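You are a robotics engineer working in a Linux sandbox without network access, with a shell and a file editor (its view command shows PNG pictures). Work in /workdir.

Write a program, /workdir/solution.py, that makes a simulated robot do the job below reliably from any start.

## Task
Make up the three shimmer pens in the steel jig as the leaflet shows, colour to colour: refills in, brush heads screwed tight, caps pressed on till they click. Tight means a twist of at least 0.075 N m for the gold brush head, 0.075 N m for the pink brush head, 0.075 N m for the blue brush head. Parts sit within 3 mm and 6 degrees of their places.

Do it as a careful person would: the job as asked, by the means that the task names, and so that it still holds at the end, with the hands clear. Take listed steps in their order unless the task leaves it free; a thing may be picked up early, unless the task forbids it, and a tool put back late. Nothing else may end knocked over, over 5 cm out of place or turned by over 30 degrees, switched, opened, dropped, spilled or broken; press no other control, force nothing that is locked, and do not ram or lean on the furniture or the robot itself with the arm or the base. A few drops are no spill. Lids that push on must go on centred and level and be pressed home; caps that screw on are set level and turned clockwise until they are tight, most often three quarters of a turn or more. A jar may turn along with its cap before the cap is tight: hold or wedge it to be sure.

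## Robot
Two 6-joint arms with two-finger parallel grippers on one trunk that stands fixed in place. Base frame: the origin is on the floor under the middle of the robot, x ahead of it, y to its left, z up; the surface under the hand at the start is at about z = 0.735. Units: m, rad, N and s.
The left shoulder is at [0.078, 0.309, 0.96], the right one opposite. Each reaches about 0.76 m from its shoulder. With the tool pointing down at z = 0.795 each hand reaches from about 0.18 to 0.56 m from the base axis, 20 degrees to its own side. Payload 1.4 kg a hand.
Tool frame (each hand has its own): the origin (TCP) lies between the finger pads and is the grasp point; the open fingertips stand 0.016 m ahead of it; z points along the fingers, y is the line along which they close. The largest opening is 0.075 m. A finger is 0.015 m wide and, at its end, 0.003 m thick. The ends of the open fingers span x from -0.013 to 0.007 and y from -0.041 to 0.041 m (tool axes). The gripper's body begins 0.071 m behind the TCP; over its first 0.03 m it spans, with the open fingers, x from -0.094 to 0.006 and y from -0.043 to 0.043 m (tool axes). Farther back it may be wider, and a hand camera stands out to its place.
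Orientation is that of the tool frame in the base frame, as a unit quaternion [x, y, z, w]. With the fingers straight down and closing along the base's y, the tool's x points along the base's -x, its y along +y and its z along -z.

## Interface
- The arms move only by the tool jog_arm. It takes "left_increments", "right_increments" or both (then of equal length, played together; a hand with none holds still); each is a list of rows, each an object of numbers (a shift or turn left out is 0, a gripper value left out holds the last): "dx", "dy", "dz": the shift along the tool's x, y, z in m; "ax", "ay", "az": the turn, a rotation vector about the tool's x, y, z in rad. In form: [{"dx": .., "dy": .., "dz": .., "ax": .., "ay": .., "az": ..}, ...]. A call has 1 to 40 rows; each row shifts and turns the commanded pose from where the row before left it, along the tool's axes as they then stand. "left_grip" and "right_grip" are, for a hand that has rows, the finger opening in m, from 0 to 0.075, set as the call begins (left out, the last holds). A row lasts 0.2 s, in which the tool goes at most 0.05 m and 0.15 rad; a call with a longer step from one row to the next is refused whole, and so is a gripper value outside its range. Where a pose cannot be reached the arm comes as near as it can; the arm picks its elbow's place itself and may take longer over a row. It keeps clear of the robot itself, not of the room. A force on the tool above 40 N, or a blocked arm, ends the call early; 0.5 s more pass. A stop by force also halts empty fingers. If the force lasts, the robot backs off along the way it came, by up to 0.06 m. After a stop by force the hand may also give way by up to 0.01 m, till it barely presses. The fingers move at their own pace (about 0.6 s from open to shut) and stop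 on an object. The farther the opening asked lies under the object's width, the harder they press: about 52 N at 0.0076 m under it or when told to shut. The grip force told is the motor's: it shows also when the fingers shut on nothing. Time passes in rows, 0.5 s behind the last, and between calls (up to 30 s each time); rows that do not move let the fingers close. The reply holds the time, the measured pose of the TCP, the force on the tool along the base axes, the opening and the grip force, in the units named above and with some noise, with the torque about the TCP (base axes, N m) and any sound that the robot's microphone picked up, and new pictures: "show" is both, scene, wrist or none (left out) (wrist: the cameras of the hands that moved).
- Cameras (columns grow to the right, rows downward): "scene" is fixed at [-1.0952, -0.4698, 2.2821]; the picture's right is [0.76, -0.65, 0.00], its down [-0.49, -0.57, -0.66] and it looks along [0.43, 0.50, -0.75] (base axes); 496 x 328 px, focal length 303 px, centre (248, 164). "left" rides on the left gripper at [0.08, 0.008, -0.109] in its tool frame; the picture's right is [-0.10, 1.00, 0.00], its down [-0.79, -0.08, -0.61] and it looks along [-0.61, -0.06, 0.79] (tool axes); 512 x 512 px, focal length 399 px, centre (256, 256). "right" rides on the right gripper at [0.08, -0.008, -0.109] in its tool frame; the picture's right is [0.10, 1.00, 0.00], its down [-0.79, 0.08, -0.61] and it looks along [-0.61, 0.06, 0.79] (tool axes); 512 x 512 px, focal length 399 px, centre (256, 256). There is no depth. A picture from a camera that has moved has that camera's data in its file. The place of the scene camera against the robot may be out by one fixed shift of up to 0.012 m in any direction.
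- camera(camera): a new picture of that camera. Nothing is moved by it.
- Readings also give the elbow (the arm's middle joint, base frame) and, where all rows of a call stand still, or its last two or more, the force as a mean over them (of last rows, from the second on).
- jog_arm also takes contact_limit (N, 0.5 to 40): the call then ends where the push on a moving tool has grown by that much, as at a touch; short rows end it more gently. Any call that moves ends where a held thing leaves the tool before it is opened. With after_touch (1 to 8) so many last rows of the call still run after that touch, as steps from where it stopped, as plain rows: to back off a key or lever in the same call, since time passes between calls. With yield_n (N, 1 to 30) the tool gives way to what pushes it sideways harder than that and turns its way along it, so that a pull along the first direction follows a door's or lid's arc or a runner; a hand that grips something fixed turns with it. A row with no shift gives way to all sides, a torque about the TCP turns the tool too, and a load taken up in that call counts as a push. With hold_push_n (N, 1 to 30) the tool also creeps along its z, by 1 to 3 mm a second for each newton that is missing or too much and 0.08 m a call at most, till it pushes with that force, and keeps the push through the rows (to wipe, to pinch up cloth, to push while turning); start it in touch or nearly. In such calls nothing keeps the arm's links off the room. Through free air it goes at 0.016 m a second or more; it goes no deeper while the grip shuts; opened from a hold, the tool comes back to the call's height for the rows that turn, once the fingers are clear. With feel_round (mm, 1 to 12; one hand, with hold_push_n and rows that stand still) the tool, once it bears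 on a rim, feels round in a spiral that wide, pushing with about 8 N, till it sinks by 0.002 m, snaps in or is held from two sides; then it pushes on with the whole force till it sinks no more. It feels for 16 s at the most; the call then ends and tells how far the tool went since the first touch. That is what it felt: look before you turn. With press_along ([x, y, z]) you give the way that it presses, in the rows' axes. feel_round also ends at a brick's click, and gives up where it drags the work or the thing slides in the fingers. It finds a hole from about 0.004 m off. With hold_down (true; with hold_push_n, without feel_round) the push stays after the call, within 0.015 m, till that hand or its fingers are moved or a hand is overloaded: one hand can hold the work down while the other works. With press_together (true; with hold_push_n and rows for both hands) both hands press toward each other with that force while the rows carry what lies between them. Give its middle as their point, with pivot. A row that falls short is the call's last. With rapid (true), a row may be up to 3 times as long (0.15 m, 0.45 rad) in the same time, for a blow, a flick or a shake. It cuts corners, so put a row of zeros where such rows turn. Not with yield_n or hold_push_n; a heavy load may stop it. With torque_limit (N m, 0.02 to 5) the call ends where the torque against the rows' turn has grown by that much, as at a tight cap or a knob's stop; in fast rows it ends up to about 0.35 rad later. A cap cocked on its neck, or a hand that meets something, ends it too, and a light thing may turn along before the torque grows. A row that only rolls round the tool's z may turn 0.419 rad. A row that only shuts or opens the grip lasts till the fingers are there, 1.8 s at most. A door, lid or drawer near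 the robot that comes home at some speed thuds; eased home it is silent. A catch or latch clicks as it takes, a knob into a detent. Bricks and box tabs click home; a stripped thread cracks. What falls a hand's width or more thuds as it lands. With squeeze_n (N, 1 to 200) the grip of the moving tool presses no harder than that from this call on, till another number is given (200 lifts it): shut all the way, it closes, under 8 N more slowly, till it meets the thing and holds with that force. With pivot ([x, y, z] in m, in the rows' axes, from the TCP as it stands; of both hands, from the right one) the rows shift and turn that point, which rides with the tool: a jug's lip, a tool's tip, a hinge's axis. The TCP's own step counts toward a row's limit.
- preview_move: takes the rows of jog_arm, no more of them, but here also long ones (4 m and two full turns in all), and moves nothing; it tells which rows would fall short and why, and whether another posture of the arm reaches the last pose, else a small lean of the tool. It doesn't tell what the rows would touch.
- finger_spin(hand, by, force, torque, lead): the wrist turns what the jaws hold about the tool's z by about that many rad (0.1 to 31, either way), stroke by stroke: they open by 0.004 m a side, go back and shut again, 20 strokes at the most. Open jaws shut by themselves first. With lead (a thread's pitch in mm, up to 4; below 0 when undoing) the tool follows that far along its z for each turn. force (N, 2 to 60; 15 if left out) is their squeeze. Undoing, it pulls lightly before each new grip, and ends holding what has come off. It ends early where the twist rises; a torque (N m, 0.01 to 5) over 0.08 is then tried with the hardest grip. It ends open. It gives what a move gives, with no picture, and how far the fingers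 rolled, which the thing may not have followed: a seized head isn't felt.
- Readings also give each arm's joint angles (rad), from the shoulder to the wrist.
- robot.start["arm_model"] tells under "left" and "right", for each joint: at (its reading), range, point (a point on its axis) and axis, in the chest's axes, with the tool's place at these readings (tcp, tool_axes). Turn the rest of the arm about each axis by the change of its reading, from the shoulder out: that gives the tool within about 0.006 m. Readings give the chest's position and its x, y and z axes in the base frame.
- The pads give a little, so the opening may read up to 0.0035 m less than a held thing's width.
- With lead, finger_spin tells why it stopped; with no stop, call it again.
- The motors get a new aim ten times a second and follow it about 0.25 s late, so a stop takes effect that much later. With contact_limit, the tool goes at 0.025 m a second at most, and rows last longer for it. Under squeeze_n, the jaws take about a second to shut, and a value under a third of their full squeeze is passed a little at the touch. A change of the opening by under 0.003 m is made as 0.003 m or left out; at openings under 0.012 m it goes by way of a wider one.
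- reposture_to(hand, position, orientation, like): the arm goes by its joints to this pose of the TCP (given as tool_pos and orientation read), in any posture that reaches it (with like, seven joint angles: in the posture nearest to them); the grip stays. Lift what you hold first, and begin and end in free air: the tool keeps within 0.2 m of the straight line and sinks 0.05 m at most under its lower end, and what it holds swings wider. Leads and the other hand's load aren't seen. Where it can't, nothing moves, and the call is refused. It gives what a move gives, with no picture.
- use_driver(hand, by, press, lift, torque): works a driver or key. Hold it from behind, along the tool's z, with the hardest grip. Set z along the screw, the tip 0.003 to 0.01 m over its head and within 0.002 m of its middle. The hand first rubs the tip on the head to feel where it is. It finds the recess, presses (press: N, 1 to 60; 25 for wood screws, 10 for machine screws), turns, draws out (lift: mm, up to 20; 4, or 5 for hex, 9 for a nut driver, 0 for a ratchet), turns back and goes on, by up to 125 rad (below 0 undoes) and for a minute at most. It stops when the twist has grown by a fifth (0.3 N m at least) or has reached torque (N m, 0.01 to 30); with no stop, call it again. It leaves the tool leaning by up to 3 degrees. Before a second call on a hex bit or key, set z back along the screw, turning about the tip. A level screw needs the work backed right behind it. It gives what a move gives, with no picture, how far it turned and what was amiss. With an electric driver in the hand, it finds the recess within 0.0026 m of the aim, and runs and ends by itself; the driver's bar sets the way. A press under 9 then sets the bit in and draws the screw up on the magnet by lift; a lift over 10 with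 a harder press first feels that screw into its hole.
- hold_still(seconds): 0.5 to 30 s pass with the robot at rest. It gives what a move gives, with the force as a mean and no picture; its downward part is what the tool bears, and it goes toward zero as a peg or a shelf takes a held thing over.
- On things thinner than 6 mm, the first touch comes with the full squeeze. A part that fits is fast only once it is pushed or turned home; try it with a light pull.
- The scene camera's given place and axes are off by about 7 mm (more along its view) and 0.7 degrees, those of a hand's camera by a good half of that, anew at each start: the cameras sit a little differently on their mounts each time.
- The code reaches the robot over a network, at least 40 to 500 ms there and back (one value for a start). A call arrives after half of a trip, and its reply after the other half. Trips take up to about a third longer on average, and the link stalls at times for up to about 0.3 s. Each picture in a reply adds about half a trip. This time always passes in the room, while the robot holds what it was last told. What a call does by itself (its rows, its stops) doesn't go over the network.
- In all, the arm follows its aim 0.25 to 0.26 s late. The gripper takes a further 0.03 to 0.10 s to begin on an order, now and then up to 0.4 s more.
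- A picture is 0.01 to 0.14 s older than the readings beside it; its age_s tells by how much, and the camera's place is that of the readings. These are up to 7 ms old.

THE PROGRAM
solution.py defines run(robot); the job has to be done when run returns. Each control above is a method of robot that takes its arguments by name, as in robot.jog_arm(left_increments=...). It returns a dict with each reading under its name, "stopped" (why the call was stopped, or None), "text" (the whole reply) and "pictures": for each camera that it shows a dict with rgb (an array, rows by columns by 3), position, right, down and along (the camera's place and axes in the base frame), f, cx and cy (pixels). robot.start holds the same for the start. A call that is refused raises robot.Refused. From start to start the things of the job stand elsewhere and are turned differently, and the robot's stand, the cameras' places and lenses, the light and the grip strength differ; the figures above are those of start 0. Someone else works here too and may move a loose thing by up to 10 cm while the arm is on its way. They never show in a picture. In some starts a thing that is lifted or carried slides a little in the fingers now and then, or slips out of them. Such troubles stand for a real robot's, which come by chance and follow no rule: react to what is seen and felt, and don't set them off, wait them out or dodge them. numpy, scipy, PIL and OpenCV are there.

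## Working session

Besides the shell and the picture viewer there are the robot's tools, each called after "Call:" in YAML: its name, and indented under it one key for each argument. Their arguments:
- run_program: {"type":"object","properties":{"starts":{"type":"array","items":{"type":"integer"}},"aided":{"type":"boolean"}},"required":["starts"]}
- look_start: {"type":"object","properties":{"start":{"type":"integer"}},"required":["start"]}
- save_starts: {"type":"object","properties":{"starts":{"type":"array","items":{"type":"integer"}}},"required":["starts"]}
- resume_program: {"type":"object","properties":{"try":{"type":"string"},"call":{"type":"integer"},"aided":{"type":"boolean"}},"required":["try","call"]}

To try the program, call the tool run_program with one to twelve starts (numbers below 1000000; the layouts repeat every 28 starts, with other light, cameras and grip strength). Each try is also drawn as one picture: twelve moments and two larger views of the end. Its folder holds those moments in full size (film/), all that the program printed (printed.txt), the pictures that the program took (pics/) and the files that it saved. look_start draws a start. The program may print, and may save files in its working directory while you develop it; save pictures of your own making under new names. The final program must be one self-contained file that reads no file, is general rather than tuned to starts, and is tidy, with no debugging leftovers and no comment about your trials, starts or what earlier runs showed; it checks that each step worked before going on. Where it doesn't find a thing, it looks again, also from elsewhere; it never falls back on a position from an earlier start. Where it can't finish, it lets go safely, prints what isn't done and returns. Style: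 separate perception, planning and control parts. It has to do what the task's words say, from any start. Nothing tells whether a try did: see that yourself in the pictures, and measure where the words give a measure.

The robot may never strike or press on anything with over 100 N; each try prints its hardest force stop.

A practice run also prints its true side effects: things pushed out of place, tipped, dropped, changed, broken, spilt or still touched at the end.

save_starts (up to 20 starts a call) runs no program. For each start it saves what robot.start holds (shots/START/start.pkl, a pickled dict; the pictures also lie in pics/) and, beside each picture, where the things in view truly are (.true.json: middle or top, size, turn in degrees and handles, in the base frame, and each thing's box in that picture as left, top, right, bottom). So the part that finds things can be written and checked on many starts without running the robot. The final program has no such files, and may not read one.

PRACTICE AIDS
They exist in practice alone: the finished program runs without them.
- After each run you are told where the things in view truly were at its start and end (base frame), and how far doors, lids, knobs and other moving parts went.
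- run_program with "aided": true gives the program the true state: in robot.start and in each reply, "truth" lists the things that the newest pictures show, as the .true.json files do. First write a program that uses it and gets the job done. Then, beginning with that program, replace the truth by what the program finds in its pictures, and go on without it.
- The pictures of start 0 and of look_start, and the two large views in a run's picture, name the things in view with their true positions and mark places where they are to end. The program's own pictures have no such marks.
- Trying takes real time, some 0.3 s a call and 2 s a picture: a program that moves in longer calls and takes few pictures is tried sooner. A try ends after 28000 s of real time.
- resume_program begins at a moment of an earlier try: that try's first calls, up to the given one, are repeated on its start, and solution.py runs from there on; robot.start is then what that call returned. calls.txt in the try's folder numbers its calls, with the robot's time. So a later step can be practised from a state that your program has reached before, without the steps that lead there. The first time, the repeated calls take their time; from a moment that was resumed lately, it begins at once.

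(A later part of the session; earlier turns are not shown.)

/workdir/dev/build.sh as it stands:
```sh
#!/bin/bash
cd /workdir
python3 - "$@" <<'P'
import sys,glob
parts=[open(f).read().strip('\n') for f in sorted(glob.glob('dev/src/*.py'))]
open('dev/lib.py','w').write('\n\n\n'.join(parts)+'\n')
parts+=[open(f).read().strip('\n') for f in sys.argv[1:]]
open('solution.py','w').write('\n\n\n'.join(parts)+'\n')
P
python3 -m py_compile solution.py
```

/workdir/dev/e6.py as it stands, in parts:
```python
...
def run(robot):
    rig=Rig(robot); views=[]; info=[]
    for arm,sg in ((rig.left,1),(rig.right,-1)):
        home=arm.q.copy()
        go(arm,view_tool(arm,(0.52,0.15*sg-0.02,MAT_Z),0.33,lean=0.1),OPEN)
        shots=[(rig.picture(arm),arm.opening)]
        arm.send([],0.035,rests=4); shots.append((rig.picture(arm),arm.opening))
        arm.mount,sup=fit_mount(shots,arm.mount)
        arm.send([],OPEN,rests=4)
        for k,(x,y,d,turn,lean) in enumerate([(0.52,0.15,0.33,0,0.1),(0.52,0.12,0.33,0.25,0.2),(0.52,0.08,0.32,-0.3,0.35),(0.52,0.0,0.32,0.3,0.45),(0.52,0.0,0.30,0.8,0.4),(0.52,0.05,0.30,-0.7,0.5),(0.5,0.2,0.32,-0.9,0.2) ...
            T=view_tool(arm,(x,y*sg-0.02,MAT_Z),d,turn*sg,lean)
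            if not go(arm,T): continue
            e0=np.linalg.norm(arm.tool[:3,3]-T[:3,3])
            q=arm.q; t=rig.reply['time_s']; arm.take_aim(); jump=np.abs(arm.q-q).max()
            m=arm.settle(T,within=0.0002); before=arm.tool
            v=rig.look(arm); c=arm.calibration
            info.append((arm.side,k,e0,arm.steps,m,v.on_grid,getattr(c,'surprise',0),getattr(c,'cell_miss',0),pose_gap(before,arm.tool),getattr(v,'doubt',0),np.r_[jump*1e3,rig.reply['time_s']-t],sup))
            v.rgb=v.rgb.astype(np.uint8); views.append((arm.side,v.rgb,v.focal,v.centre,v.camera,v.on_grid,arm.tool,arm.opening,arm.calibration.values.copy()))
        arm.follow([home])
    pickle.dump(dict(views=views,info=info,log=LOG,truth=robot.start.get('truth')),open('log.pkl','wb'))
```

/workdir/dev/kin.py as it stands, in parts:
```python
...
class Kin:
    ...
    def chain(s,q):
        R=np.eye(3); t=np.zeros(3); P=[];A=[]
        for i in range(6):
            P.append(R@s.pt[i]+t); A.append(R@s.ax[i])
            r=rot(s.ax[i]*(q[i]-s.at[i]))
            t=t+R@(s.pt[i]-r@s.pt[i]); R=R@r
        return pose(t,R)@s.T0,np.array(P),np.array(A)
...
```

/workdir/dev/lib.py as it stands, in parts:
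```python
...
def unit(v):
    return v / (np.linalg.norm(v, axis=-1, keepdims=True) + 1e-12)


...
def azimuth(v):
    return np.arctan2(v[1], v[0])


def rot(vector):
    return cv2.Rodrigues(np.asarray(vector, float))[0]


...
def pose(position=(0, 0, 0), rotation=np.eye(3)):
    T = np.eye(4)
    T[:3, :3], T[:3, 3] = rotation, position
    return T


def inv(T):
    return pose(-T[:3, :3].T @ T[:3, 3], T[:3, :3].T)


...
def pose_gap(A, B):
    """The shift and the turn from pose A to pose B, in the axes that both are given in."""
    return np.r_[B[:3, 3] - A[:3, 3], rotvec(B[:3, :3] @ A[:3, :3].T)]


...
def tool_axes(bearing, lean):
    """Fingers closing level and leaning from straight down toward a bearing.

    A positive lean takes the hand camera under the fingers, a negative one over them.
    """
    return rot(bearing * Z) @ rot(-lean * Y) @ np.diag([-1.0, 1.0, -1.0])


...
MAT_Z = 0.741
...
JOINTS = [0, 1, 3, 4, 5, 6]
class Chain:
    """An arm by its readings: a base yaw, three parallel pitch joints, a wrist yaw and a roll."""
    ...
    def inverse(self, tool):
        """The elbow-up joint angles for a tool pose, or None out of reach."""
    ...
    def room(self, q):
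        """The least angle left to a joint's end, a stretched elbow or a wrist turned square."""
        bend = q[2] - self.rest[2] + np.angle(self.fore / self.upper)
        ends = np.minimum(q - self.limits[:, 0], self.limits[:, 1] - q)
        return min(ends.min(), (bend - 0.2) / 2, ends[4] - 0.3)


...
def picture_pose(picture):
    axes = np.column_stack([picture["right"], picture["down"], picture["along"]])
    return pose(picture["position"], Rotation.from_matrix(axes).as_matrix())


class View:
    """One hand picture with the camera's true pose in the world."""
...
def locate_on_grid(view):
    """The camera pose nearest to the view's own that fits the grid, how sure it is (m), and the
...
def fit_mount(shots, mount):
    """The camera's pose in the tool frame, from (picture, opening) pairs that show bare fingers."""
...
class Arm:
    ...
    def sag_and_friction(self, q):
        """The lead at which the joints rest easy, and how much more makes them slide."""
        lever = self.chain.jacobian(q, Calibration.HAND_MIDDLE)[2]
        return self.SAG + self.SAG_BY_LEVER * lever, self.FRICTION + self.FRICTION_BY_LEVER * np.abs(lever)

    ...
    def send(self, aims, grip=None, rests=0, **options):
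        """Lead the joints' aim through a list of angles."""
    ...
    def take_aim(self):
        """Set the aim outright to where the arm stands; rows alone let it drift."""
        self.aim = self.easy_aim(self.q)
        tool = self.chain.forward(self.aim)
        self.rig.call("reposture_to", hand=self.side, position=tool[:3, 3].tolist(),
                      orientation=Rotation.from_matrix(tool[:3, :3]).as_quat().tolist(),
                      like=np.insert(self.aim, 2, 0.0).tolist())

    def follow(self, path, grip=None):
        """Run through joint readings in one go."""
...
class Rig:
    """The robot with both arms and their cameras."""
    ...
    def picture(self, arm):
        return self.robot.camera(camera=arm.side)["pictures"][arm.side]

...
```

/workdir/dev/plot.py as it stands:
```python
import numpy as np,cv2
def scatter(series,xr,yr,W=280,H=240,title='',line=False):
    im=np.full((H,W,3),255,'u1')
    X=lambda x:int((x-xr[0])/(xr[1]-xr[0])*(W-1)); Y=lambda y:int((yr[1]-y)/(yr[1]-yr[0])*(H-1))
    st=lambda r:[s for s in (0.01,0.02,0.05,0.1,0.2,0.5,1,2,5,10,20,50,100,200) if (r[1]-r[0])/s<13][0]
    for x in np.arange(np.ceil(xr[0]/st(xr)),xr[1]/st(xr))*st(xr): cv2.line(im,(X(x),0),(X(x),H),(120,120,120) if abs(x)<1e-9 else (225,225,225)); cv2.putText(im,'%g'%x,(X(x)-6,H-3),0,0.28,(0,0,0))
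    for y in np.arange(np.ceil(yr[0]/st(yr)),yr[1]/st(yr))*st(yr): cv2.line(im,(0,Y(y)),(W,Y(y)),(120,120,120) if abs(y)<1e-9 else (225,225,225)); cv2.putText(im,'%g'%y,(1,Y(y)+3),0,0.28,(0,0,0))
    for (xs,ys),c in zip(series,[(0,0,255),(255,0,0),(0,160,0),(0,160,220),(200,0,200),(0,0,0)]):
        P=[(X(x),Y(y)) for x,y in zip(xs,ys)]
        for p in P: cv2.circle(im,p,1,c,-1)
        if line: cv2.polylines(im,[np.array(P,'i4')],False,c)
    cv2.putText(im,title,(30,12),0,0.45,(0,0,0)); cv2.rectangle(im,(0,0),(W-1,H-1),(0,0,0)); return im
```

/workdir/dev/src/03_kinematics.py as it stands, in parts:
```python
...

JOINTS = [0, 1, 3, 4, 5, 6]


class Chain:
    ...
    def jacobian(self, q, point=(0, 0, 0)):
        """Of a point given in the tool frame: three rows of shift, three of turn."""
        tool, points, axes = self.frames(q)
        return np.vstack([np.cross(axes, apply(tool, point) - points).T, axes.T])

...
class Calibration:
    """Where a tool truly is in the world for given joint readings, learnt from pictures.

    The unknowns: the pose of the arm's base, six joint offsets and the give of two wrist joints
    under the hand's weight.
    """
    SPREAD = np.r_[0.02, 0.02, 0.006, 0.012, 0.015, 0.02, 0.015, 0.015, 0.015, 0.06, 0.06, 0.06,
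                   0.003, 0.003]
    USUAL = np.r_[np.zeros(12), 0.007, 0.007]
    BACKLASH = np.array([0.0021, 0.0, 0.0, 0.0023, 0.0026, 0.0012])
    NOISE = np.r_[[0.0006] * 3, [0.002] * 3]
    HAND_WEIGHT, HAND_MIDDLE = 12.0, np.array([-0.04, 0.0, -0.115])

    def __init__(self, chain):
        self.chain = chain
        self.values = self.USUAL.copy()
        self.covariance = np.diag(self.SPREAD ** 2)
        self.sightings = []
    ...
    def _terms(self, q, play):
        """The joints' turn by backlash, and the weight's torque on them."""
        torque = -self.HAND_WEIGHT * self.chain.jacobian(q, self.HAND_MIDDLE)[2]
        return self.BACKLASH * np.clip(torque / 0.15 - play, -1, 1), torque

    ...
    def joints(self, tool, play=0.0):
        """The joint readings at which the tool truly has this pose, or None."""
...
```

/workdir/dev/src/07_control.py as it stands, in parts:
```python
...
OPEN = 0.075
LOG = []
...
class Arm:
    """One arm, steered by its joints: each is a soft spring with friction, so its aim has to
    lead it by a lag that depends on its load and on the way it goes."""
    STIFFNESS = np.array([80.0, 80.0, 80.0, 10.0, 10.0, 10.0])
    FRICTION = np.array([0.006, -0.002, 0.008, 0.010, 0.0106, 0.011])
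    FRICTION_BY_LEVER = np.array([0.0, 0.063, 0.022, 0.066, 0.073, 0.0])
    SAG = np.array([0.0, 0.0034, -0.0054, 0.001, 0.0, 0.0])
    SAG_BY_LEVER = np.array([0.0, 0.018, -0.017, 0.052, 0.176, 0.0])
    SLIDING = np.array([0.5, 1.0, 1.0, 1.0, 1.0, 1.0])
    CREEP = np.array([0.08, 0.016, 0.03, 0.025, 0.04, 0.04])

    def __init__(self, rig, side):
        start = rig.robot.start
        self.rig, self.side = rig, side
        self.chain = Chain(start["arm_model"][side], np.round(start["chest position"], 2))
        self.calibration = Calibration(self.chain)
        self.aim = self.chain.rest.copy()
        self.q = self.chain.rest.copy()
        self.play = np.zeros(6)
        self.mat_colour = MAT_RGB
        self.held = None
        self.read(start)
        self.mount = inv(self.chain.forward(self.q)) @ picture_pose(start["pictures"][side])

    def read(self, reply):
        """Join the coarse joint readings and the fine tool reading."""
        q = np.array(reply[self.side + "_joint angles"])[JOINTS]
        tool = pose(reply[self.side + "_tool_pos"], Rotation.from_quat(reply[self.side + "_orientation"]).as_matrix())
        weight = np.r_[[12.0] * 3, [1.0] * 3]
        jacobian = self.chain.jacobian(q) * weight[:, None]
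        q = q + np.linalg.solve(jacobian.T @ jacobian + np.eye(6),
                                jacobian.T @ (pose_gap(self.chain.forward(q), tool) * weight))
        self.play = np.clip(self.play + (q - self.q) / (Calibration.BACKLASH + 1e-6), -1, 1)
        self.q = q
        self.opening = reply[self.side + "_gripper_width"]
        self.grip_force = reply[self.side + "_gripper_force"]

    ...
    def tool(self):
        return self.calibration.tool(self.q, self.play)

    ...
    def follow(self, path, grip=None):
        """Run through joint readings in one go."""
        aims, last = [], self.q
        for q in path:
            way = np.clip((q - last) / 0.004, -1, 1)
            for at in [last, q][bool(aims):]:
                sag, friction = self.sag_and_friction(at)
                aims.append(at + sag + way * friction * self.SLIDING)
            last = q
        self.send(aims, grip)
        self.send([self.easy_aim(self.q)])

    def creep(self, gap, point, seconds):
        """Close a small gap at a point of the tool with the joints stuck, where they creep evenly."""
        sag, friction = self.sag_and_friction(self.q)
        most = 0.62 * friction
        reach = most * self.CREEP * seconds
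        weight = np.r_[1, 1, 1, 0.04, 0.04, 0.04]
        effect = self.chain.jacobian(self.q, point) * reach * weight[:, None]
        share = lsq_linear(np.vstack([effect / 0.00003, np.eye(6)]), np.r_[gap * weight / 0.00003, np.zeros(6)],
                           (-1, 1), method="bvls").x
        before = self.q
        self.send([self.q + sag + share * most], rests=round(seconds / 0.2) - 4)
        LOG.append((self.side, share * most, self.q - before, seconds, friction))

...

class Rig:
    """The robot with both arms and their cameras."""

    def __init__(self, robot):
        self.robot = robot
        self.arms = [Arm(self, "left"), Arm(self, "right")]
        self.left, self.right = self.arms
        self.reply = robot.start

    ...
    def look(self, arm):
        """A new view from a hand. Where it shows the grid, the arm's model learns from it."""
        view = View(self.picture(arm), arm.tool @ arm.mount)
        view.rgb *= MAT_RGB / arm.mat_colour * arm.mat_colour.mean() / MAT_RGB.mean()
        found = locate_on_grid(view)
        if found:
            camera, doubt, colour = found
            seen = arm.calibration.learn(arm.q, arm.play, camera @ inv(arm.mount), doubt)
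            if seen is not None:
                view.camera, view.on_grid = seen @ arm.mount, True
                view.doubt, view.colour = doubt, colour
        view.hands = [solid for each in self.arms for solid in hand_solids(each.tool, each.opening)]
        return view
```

```bash
cd /workdir/dev && cat > t18.py <<'P'
import pickle,numpy as np,cv2,sys
from plot import scatter
d=pickle.load(open(sys.argv[1]+'/log.pkl','rb'))
t=np.array([r[0] for r in d]); a,q,p=[np.array([r[i] for r in d])*1e3 for i in (1,2,3)]
ims=[scatter([(t,q[:,j]-q[0,j]),(t,p[:,j]-p[0,j]),(t,(a[:,j]-a[0,j])*0.3)],(t[0],t[-1]),(-6,6),W=600,H=260,title=f'q{j}',line=True) for j in range(6)]
cv2.imwrite('/tmp/m.png',np.vstack([np.hstack(ims[:3]),np.hstack(ims[3:])]))
P
python3 t18.py ../runs/016_start0
```

```text
(no output)
```

View /tmp/m.png

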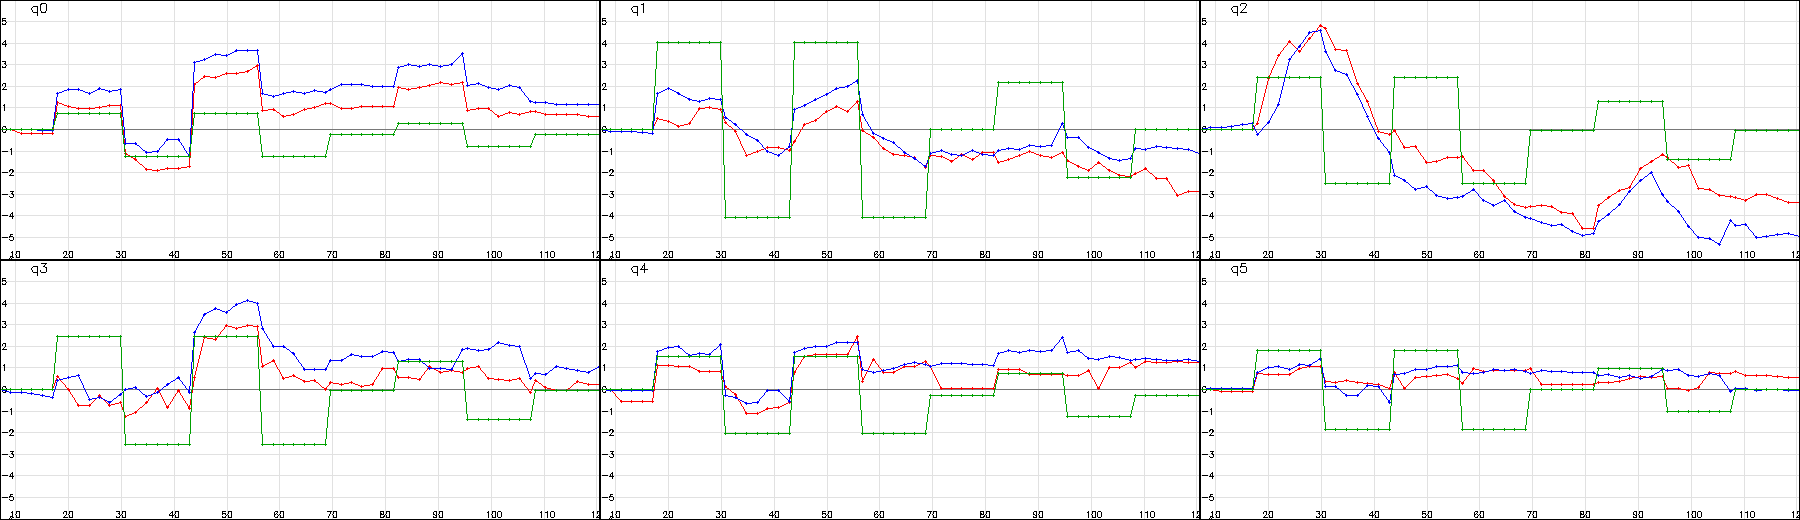

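```bash
cd /workdir/dev && cat runs 2>/dev/null; cat ../runs/016_start0/pics/010_right.json 2>/dev/null | head -c 600; cat > io.txt <<'P'
P
rm io.txt; cat > du.py <<'P'
from lib import *
import json,glob,pickle,sys
np.set_printoptions(precision=2,suppress=True,linewidth=170)
def loadpic(f):
    j=json.load(open(f.replace('.png','.json'))); p=dict(j); p['rgb']=cv2.imread(f)[...,::-1].copy(); return p
P
python3 -c "
import json,glob;print(json.load(open(sorted(glob.glob('../runs/016_start0/pics/*right.json'))[3])))"
```

```text
{'position': [0.3747, -0.1472, 0.9348], 'right': [-0.3723, 0.9261, -0.0617], 'down': [0.1727, 0.1345, 0.9757], 'along': [0.9118, 0.3526, -0.2101], 'f': 399.1, 'cx': 256.0, 'cy': 256.0, 'age_s': 0.035}
```

```bash
cd /workdir/dev && cat > e11.py <<'P'
import pickle
def run(robot):
    rig=Rig(robot); arm=rig.right; data=[]; rng=np.random.default_rng(0)
    q0=arm.chain.inverse(pose((0.5,-0.22,0.85),tool_axes(0.3,0.15)))
    arm.follow([arm.chain.inverse(pose((0.45,-0.25,0.95),tool_axes(0.3,0.15))),q0]); arm.take_aim()
    sag,fr=arm.sag_and_friction(q0)
    def rec():
        p=rig.picture(arm); data.append((rig.reply['time_s'],arm.aim.copy(),arm.q.copy(),p,rig.reply))
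    base=arm.q+sag
    for k in range(3): arm.send([],rests=6); rec()
    for al in (0.55,-0.55,0.55,-0.55,0,0.3,-0.3,0,1.5,0.5,-0.5,-1.5,-0.5,0.5,0):
        arm.send([base+al*fr]); rec()
        for k in range(3): arm.send([],rests=12); rec()
    pickle.dump((robot.start,data),open('log.pkl','wb'))
P
cd .. && dev/build.sh dev/e11.py
```

```text
(no output)
```

Call:
run_program:
  starts: [0]

```text
start 0: the program ran to its end; ended at 169 s after 129 calls; force stops 0; side effects: none; picture: runs/017_start0/film.png
truly, at the start (base frame, m): gold pen barrel middle [0.47, 0.15, 0.783], turned -90.0 degrees; blue pen barrel middle [0.47, 0.205, 0.783], turned -90.0 degrees; gold brush head middle [0.445, -0.37, 0.751], turned -128.0 degrees; pink brush head middle [0.477, -0.198, 0.752], turned 161.0 degrees; blue pen cap middle [0.574, -0.421, 0.749], turned -140.0 degrees; blue t-shirt middle [0.391, -0.806, 0.765], its own corners (two of the hem, then the upper outer ends) [[0.359, -0.818, 0.744], [0.385, -0.825, 0.736], [0.449, -0.893, 0.736], [0.364, -0.707, 0.737]], the middle of its top edge [0.435, -0.79, 0.737], 21% lying open
truly, at the end (base frame, m): gold pen barrel middle [0.47, 0.15, 0.783], turned -90.0 degrees; blue pen barrel middle [0.47, 0.205, 0.783], turned -90.0 degrees; gold pen cap middle [0.614, -0.19, 0.751], turned 175.0 degrees; pink brush head middle [0.477, -0.198, 0.752], turned 161.0 degrees; pink pen cap middle [0.529, -0.22, 0.752], turned 50.0 degrees; steel pen jig middle [0.505, -0.07, 0.756], turned -90.0 degrees; green project board middle [0.555, -0.07, 0.749], turned -90.0 degrees; shimmer pen leaflet middle [0.84, -0.081, 0.868], turned -92.0 degrees
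```

```bash
cd /workdir/dev && cat > t18.py <<'P'
from du import *
from plot import scatter
st,d=pickle.load(open(sys.argv[1]+'/log.pkl','rb'))
ch=Chain(st['arm_model']['right'],np.round(st['chest position'],2)); mount=inv(ch.rest_tool)@picture_pose(st['pictures']['right'])
t=np.array([r[0] for r in d]); a,q=[np.array([r[i] for r in d])*1e3 for i in (1,2)]
cams=[]; 
for r in d:
    v=View(r[3],cams[-1] if cams else picture_pose(r[3])); c,doubt,_=locate_on_grid(v); cams.append(c)
print(doubt)
off=inv(cams[0])@picture_pose(d[0][3])
p=np.array([ch.inverse(picture_pose(r[3])@inv(mount)) for r in d])*1e3
tr=np.array([ch.inverse(c@off@inv(mount)) for c in cams])*1e3
jr=np.array([np.array(r[4]['right_joint angles'])[JOINTS] for r in d])*1e3
ims=[scatter([(t,q[:,j]-q[0,j]),(t,p[:,j]-p[0,j]),(t,(a[:,j]-a[0,j])*0.3),(t,jr[:,j]-q[0,j]),(t,tr[:,j]-tr[0,j])],(t[0],t[-1]),(-12,12),W=620,H=330,title=f'q{j}',line=True) for j in range(6)]
tcp=np.array([r[4]['right_tool_pos'] for r in d])*1e3; ptcp=np.array([(picture_pose(r[3])@inv(mount))[:3,3] for r in d])*1e3; ttcp=np.array([(c@off@inv(mount))[:3,3] for c in cams])*1e3
ims+=[scatter([(t,tcp[:,j]-tcp[0,j]),(t,ptcp[:,j]-ptcp[0,j]),([],[]),([],[]),(t,ttcp[:,j]-ttcp[0,j])],(t[0],t[-1]),(-8,8),W=620,H=330,title='xyz'[j],line=True) for j in range(3)]
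cv2.imwrite('/tmp/m.png',np.vstack([np.hstack(ims[:3]),np.hstack(ims[3:6]),np.hstack(ims[6:])]))
P
python3 t18.py ../runs/017_start0
```

```text
0.00012172534778029706
```

View /tmp/m.png

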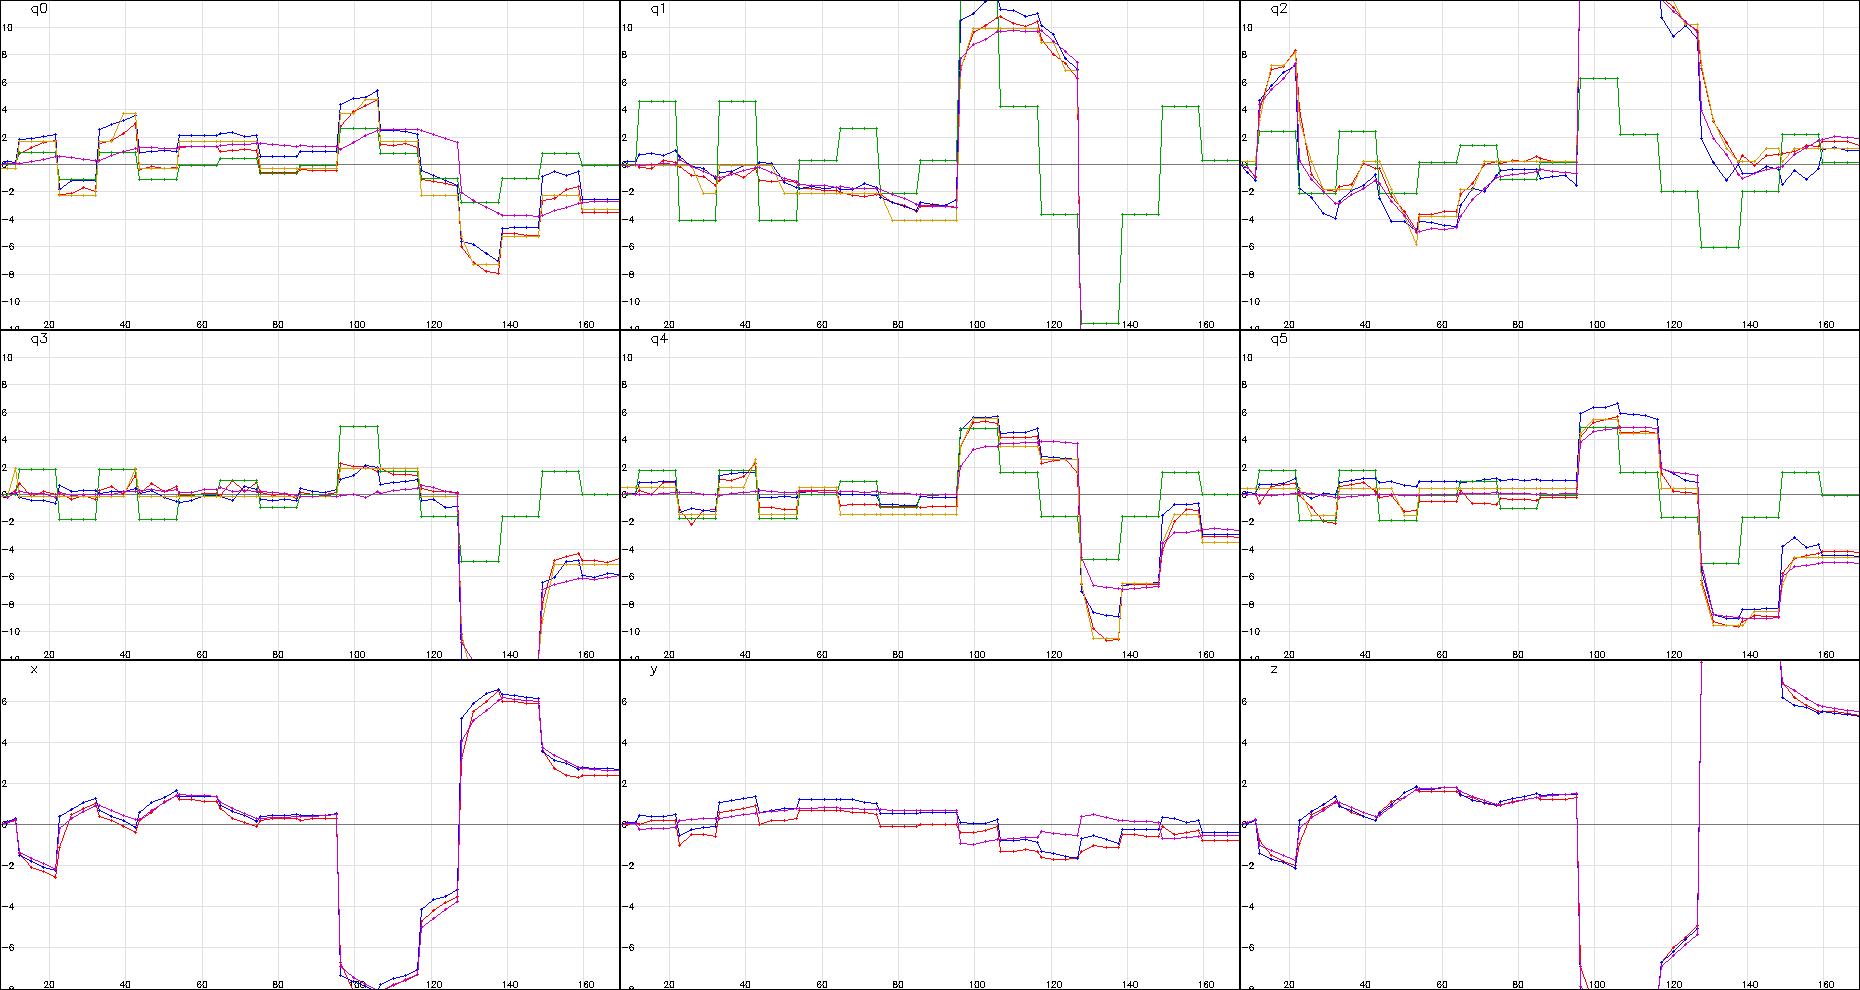

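```bash
cd /workdir/dev && python3 - <<'P'
s=open('src/03_kinematics.py').read()
s=s.replace("play","lead").replace('''        return self.BACKLASH * np.clip(torque / 0.15 - lead, -1, 1), torque''','''        return self.BACKLASH * np.tanh((torque - STIFFNESS * lead) / 0.2), torque''')
s=s.replace("BACKLASH = np.array([0.0021, 0.0, 0.0, 0.0023, 0.0026, 0.0012])","BACKLASH = np.array([0.0025, 0.0, 0.0, 0.0028, 0.0034, 0.0022])")
s=s.replace("JOINTS = [0, 1, 3, 4, 5, 6]\n","JOINTS = [0, 1, 3, 4, 5, 6]\nSTIFFNESS = np.array([80.0, 80.0, 80.0, 10.0, 10.0, 10.0])\n")
s=s.replace("The joints' turn by backlash, and","The joints' turn by backlash, with the aim leading them so far, and")
open('src/03_kinematics.py','w').write(s)
s=open('src/07_control.py').read()
s=s.replace("    STIFFNESS = np.array([80.0, 80.0, 80.0, 10.0, 10.0, 10.0])\n","").replace("        self.play = np.zeros(6)\n","        self.kick = np.zeros((3, 6))\n")
s=s.replace("        self.play = np.clip(self.play + (q - self.q) / (Calibration.BACKLASH + 1e-6), -1, 1)\n","").replace("self.q, self.play","self.q, self.aim - self.q").replace("arm.q, arm.play","arm.q, arm.aim - arm.q")
s=s.replace("    CREEP = np.array([0.08, 0.016, 0.03, 0.025, 0.04, 0.04])\n","    KICK = np.array([1.6, 1.3, 1.3, 1.25, 1.2, 1.2])\n")
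a=s.index('    def creep('); b=s.index('class Rig')
s=s[:a]+'''    def nudge(self, gap, point, within):
        """Close a small gap at a point of the tool. A steady lead would make a joint stick and
        then jump, so each gets a short kick, whose strength is learnt from what the last ones did."""
        effect = self.chain.jacobian(self.q, point) * self.GAP_WEIGHT[:, None]
        levers = np.linalg.norm(effect, axis=0)
        step, left = np.zeros(6), gap * self.GAP_WEIGHT
        chosen = []
        while len(chosen) < 6 and (not chosen or np.linalg.norm(left) > within / 2):
            trials = []
            for joint in sorted(set(range(6)) - set(chosen)):
                turns = np.linalg.lstsq(effect[:, chosen + [joint]], gap * self.GAP_WEIGHT, rcond=None)[0]
                rest = gap * self.GAP_WEIGHT - effect[:, chosen + [joint]] @ turns
                risk = np.linalg.norm(levers[chosen + [joint]] * (0.0005 + 0.35 * np.abs(turns)))
                trials.append((np.hypot(np.linalg.norm(rest), risk), joint, turns, rest))
            cost, joint, turns, rest = min(trials, key=lambda trial: trial[0])
            if chosen and cost > best:
                break
            chosen, best, left = chosen + [joint], cost, rest
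            step[chosen] = turns
        sag, friction = self.sag_and_friction(self.q)
        way, before = np.sign(step).astype(int), self.q
        strength = self.KICK * friction + self.kick[way, np.arange(6)] + 2.0 * np.minimum(np.abs(step), 0.012)
        self.send([before + sag + way * strength, before + sag])
        short = way * (step - (self.q - before))
        self.kick[way, np.arange(6)] += np.clip(1.3 * short, -0.3 * friction, 0.2 * friction)
        LOG.append((self.side, step, way * strength, self.q - before, friction))

    def gap_to(self, tool, point):
        return pose_gap(self.tool @ pose(point), tool @ pose(point))

    def settle(self, tool, point=(0, 0, 0), within=0.0003, tries=16):
        """Bring a point of the tool to its place; gives the miss that is left."""
        for k in range(tries + 1):
            gap = self.gap_to(tool, point)
            miss = np.linalg.norm(gap * self.GAP_WEIGHT)
            if miss < within or k == tries:
                break
            if miss > 0.005:
                self.follow([self.calibration.joints(tool)])
            else:
                self.nudge(gap, point, within)
        self.steps = k
        return miss


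'''+s[b:]
s=s.replace("    KICK =","    GAP_WEIGHT = np.array([1.0, 1.0, 0.6, 0.02, 0.02, 0.02])\n    KICK =")
s=s.replace("        aims, last = [], self.q\n","        self.kick *= 0.5\n        aims, last = [], self.q\n")
open('src/07_control.py','w').write(s)
s=open('e6.py').read()
s=s.replace("m=arm.settle(T,within=0.0002); before=arm.tool","rig.look(arm); m=arm.settle(T,within=0.0003); before=arm.tool")
open('e6.py','w').write(s)
P
cat > t17.py <<'P'
import pickle,numpy as np,cv2,sys
from plot import scatter
D=pickle.load(open(sys.argv[1]+'/log.pkl','rb')); d=D['log']
I=D['info']
print('steps',[i[3] for i in I]); print('miss',[round(float(i[4])*1e3,1) for i in I]); print('true-believed',[round(float(np.linalg.norm(i[8][:3]))*1e3,1) for i in I]);print('sync jump',[round(float(i[10][0]),1) for i in I])
cv2.imwrite('/tmp/m.png',np.vstack([np.hstack([scatter([([r[k][j]*1e3 for r in d if r[0]==p],[r[3][j]*1e3 for r in d if r[0]==p]) for p in ('left','right')],(-x,x),(-8,8),W=300,H=260,title=f'q{j}') for j in range(6)]) for k,x in ((1,8),(2,50))]))
P
cd .. && dev/build.sh dev/e6.py
```

```text
(no output)
```

Call:
run_program:
  starts: [0]

```text
start 0: the program ran to its end; ended at 365 s after 365 calls; force stops 0; side effects: none; picture: runs/018_start0/film.png
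truly, at the start (base frame, m): gold pen barrel middle [0.47, 0.15, 0.783], turned -90.0 degrees; blue pen barrel middle [0.47, 0.205, 0.783], turned -90.0 degrees; gold brush head middle [0.445, -0.37, 0.751], turned -128.0 degrees; pink brush head middle [0.477, -0.198, 0.752], turned 161.0 degrees; blue pen cap middle [0.574, -0.421, 0.749], turned -140.0 degrees; blue t-shirt middle [0.391, -0.806, 0.765], its own corners (two of the hem, then the upper outer ends) [[0.359, -0.818, 0.744], [0.385, -0.825, 0.736], [0.449, -0.893, 0.736], [0.364, -0.707, 0.737]], the middle of its top edge [0.435, -0.79, 0.737], 21% lying open
truly, at the end (base frame, m): gold pen barrel middle [0.47, 0.15, 0.783], turned -90.0 degrees; gold shimmer refill middle [0.57, 0.095, 0.783], turned -90.0 degrees; pink pen barrel middle [0.47, 0.095, 0.783], turned -90.0 degrees; pink shimmer refill middle [0.57, 0.205, 0.783], turned -90.0 degrees; blue pen barrel middle [0.47, 0.205, 0.783], turned -90.0 degrees; blue shimmer refill middle [0.57, 0.15, 0.783], turned -90.0 degrees; gold brush head middle [0.445, -0.37, 0.751], turned -128.0 degrees; pink brush head middle [0.477, -0.198, 0.752], turned 161.0 degrees; blue pen cap middle [0.574, -0.421, 0.749], turned -140.0 degrees; blue t-shirt middle [0.391, -0.806, 0.765], its own corners (two of the hem, then the upper outer ends) [[0.359, -0.818, 0.744], [0.385, -0.825, 0.736], [0.449, -0.893, 0.736], [0.364, -0.707, 0.737]], the middle of its top edge [0.435, -0.79, 0.737], 21% lying open
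```

```bash
cd /workdir/dev && python3 t17.py ../runs/018_start0
```

```text
steps [3, 4, 12, 3, 2, 3, 16, 16, 16, 8, 16, 16, 16, 10, 16, 6, 11, 16, 4, 2, 3, 6, 8, 14]
miss [0.3, 0.3, 0.2, 0.3, 0.2, 0.2, 0.2, 1.2, 2.1, 0.2, 1.2, 0.7, 0.8, 0.3, 0.9, 0.2, 0.3, 0.7, 0.2, 0.1, 0.2, 0.2, 0.3, 0.2]
true-believed [0.7, 0.3, 0.5, 0.9, 0.4, 0.4, 0.7, 1.0, 0.8, 0.0, 0.0, 1.6, 1.1, 0.2, 0.5, 0.1, 1.3, 1.6, 0.9, 0.3, 0.3, 0.2, 0.9, 0.4]
sync jump [0.4, 2.5, 2.3, 3.8, 3.7, 2.1, 2.0, 3.8, 0.8, 0.0, 1.4, 1.3, 0.8, 3.8, 0.8, 3.9, 3.5, 0.8, 2.8, 1.3, 1.9, 0.9, 1.3, 0.6]
```

View /tmp/m.png

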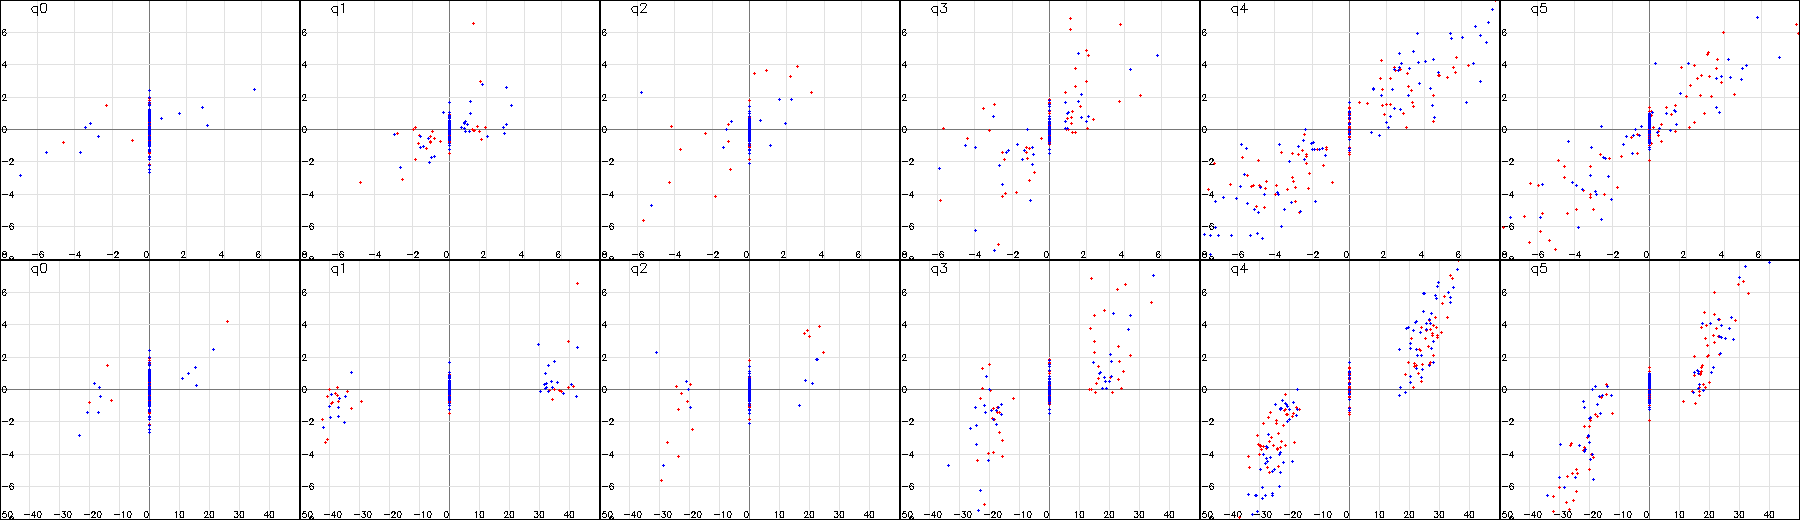

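```bash
cd /workdir
cd dev && python3 - <<'P'
s=open('src/07_control.py').read()
s=s.replace("(0.0005 + 0.35 * np.abs(turns))","(self.KICK_SCATTER[chosen + [joint]] + 0.35 * np.abs(turns))").replace("    KICK = np.array([1.6, 1.3, 1.3, 1.25, 1.2, 1.2])\n","    KICK = np.array([2.0, 1.5, 1.35, 1.3, 1.45, 1.25])\n    KICK_SCATTER = np.array([0.002, 0.0007, 0.0008, 0.0008, 0.0005, 0.0005])\n")
s=s.replace("within=0.0003, tries=16","within=0.0008, tries=8")
open('src/07_control.py','w').write(s)
P
cat > e12.py <<'P'
import pickle, time
def view_tool(arm, target, distance, turn=0.0, lean=0.0, row=170, roll=0.0):
    target=np.array(target,float)
    bearing=azimuth(target-arm.chain.points[0])+turn
    R=tool_axes(bearing,lean)@rot(roll*X)
    cam=R@arm.mount[:3,:3]
    ray=cam@unit(np.array([0,(row-256)/399,1.0]))
    return pose(target-distance*ray,cam)@inv(arm.mount)
def go(arm,tool,grip=None):
    q=arm.calibration.joints(tool)
    if q is None or arm.chain.room(q)<0.03: print('unreach',arm.side,tool[:3,3]); return False
    arm.follow([q],grip); return True
def run(robot):
    rig=Rig(robot); views=[]; truth={}; info=[]
    def pic(arm):
        r=robot.camera(camera=arm.side)
        for t in r['truth']: truth[t['name']]=t
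        return r['pictures'][arm.side]
    rig.picture=pic
    for arm,sg in ((rig.left,1),(rig.right,-1)):
        home=arm.q.copy()
        go(arm,view_tool(arm,(0.52,0.15*sg-0.02,MAT_Z),0.33,lean=0.1),OPEN)
        shots=[(rig.picture(arm),arm.opening)]
        arm.send([],0.035,rests=4); shots.append((rig.picture(arm),arm.opening))
        arm.mount,sup=fit_mount(shots,arm.mount)
        arm.send([],OPEN,rests=4)
        def see(x,y,d,turn,lean):
            if go(arm,view_tool(arm,(x,y,MAT_Z),d,turn*sg,lean)):
                v=rig.look(arm); c=arm.calibration
                info.append((v.on_grid,c.surprise,c.cell_miss,sup))
                views.append(dict(side=arm.side,rgb=v.rgb.astype(np.uint8),f=v.focal,c=v.centre,camera=v.camera,on_grid=v.on_grid,tool=arm.tool,opening=arm.opening,colour=getattr(v,'colour',None)))
        for x,y,d,turn,lean in [(0.52,0.15,0.33,0,0.1),(0.52,0.08,0.32,0.3,0.25),(0.52,0.0,0.32,-0.3,0.35),(0.52,-0.03,0.31,0.3,0.45)]:
            see(x,y*sg-0.02,d,turn,lean)
        y0=truth['steel pen jig']['centre'][1]
        for x,y,d,turn,lean in ([(0.52,0.22,0.3,0.8,0.3),(0.52,0.22,0.3,0,0.3),(0.52,0.22,0.3,-0.7,0.3)] if sg>0 else [(0.6,0.17,0.32,0.6,0.3),(0.4,0.17,0.32,-0.6,-0.1),(0.4,0.36,0.32,-0.4,-0.1),(0.6,0.35,0.32,-0.6,0.3)]):
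            see(x,y0+y*sg,d,turn,lean)
        arm.follow([home+[sg*0.8,0,0,0,0,0]])
        views.append(dict(side=arm.side,base=arm.calibration.values.copy()))
    pickle.dump(dict(views=views,info=info,truth=truth),open('log.pkl','wb'))
P
cd .. && dev/build.sh dev/e12.py
```

```text
(no output)
```

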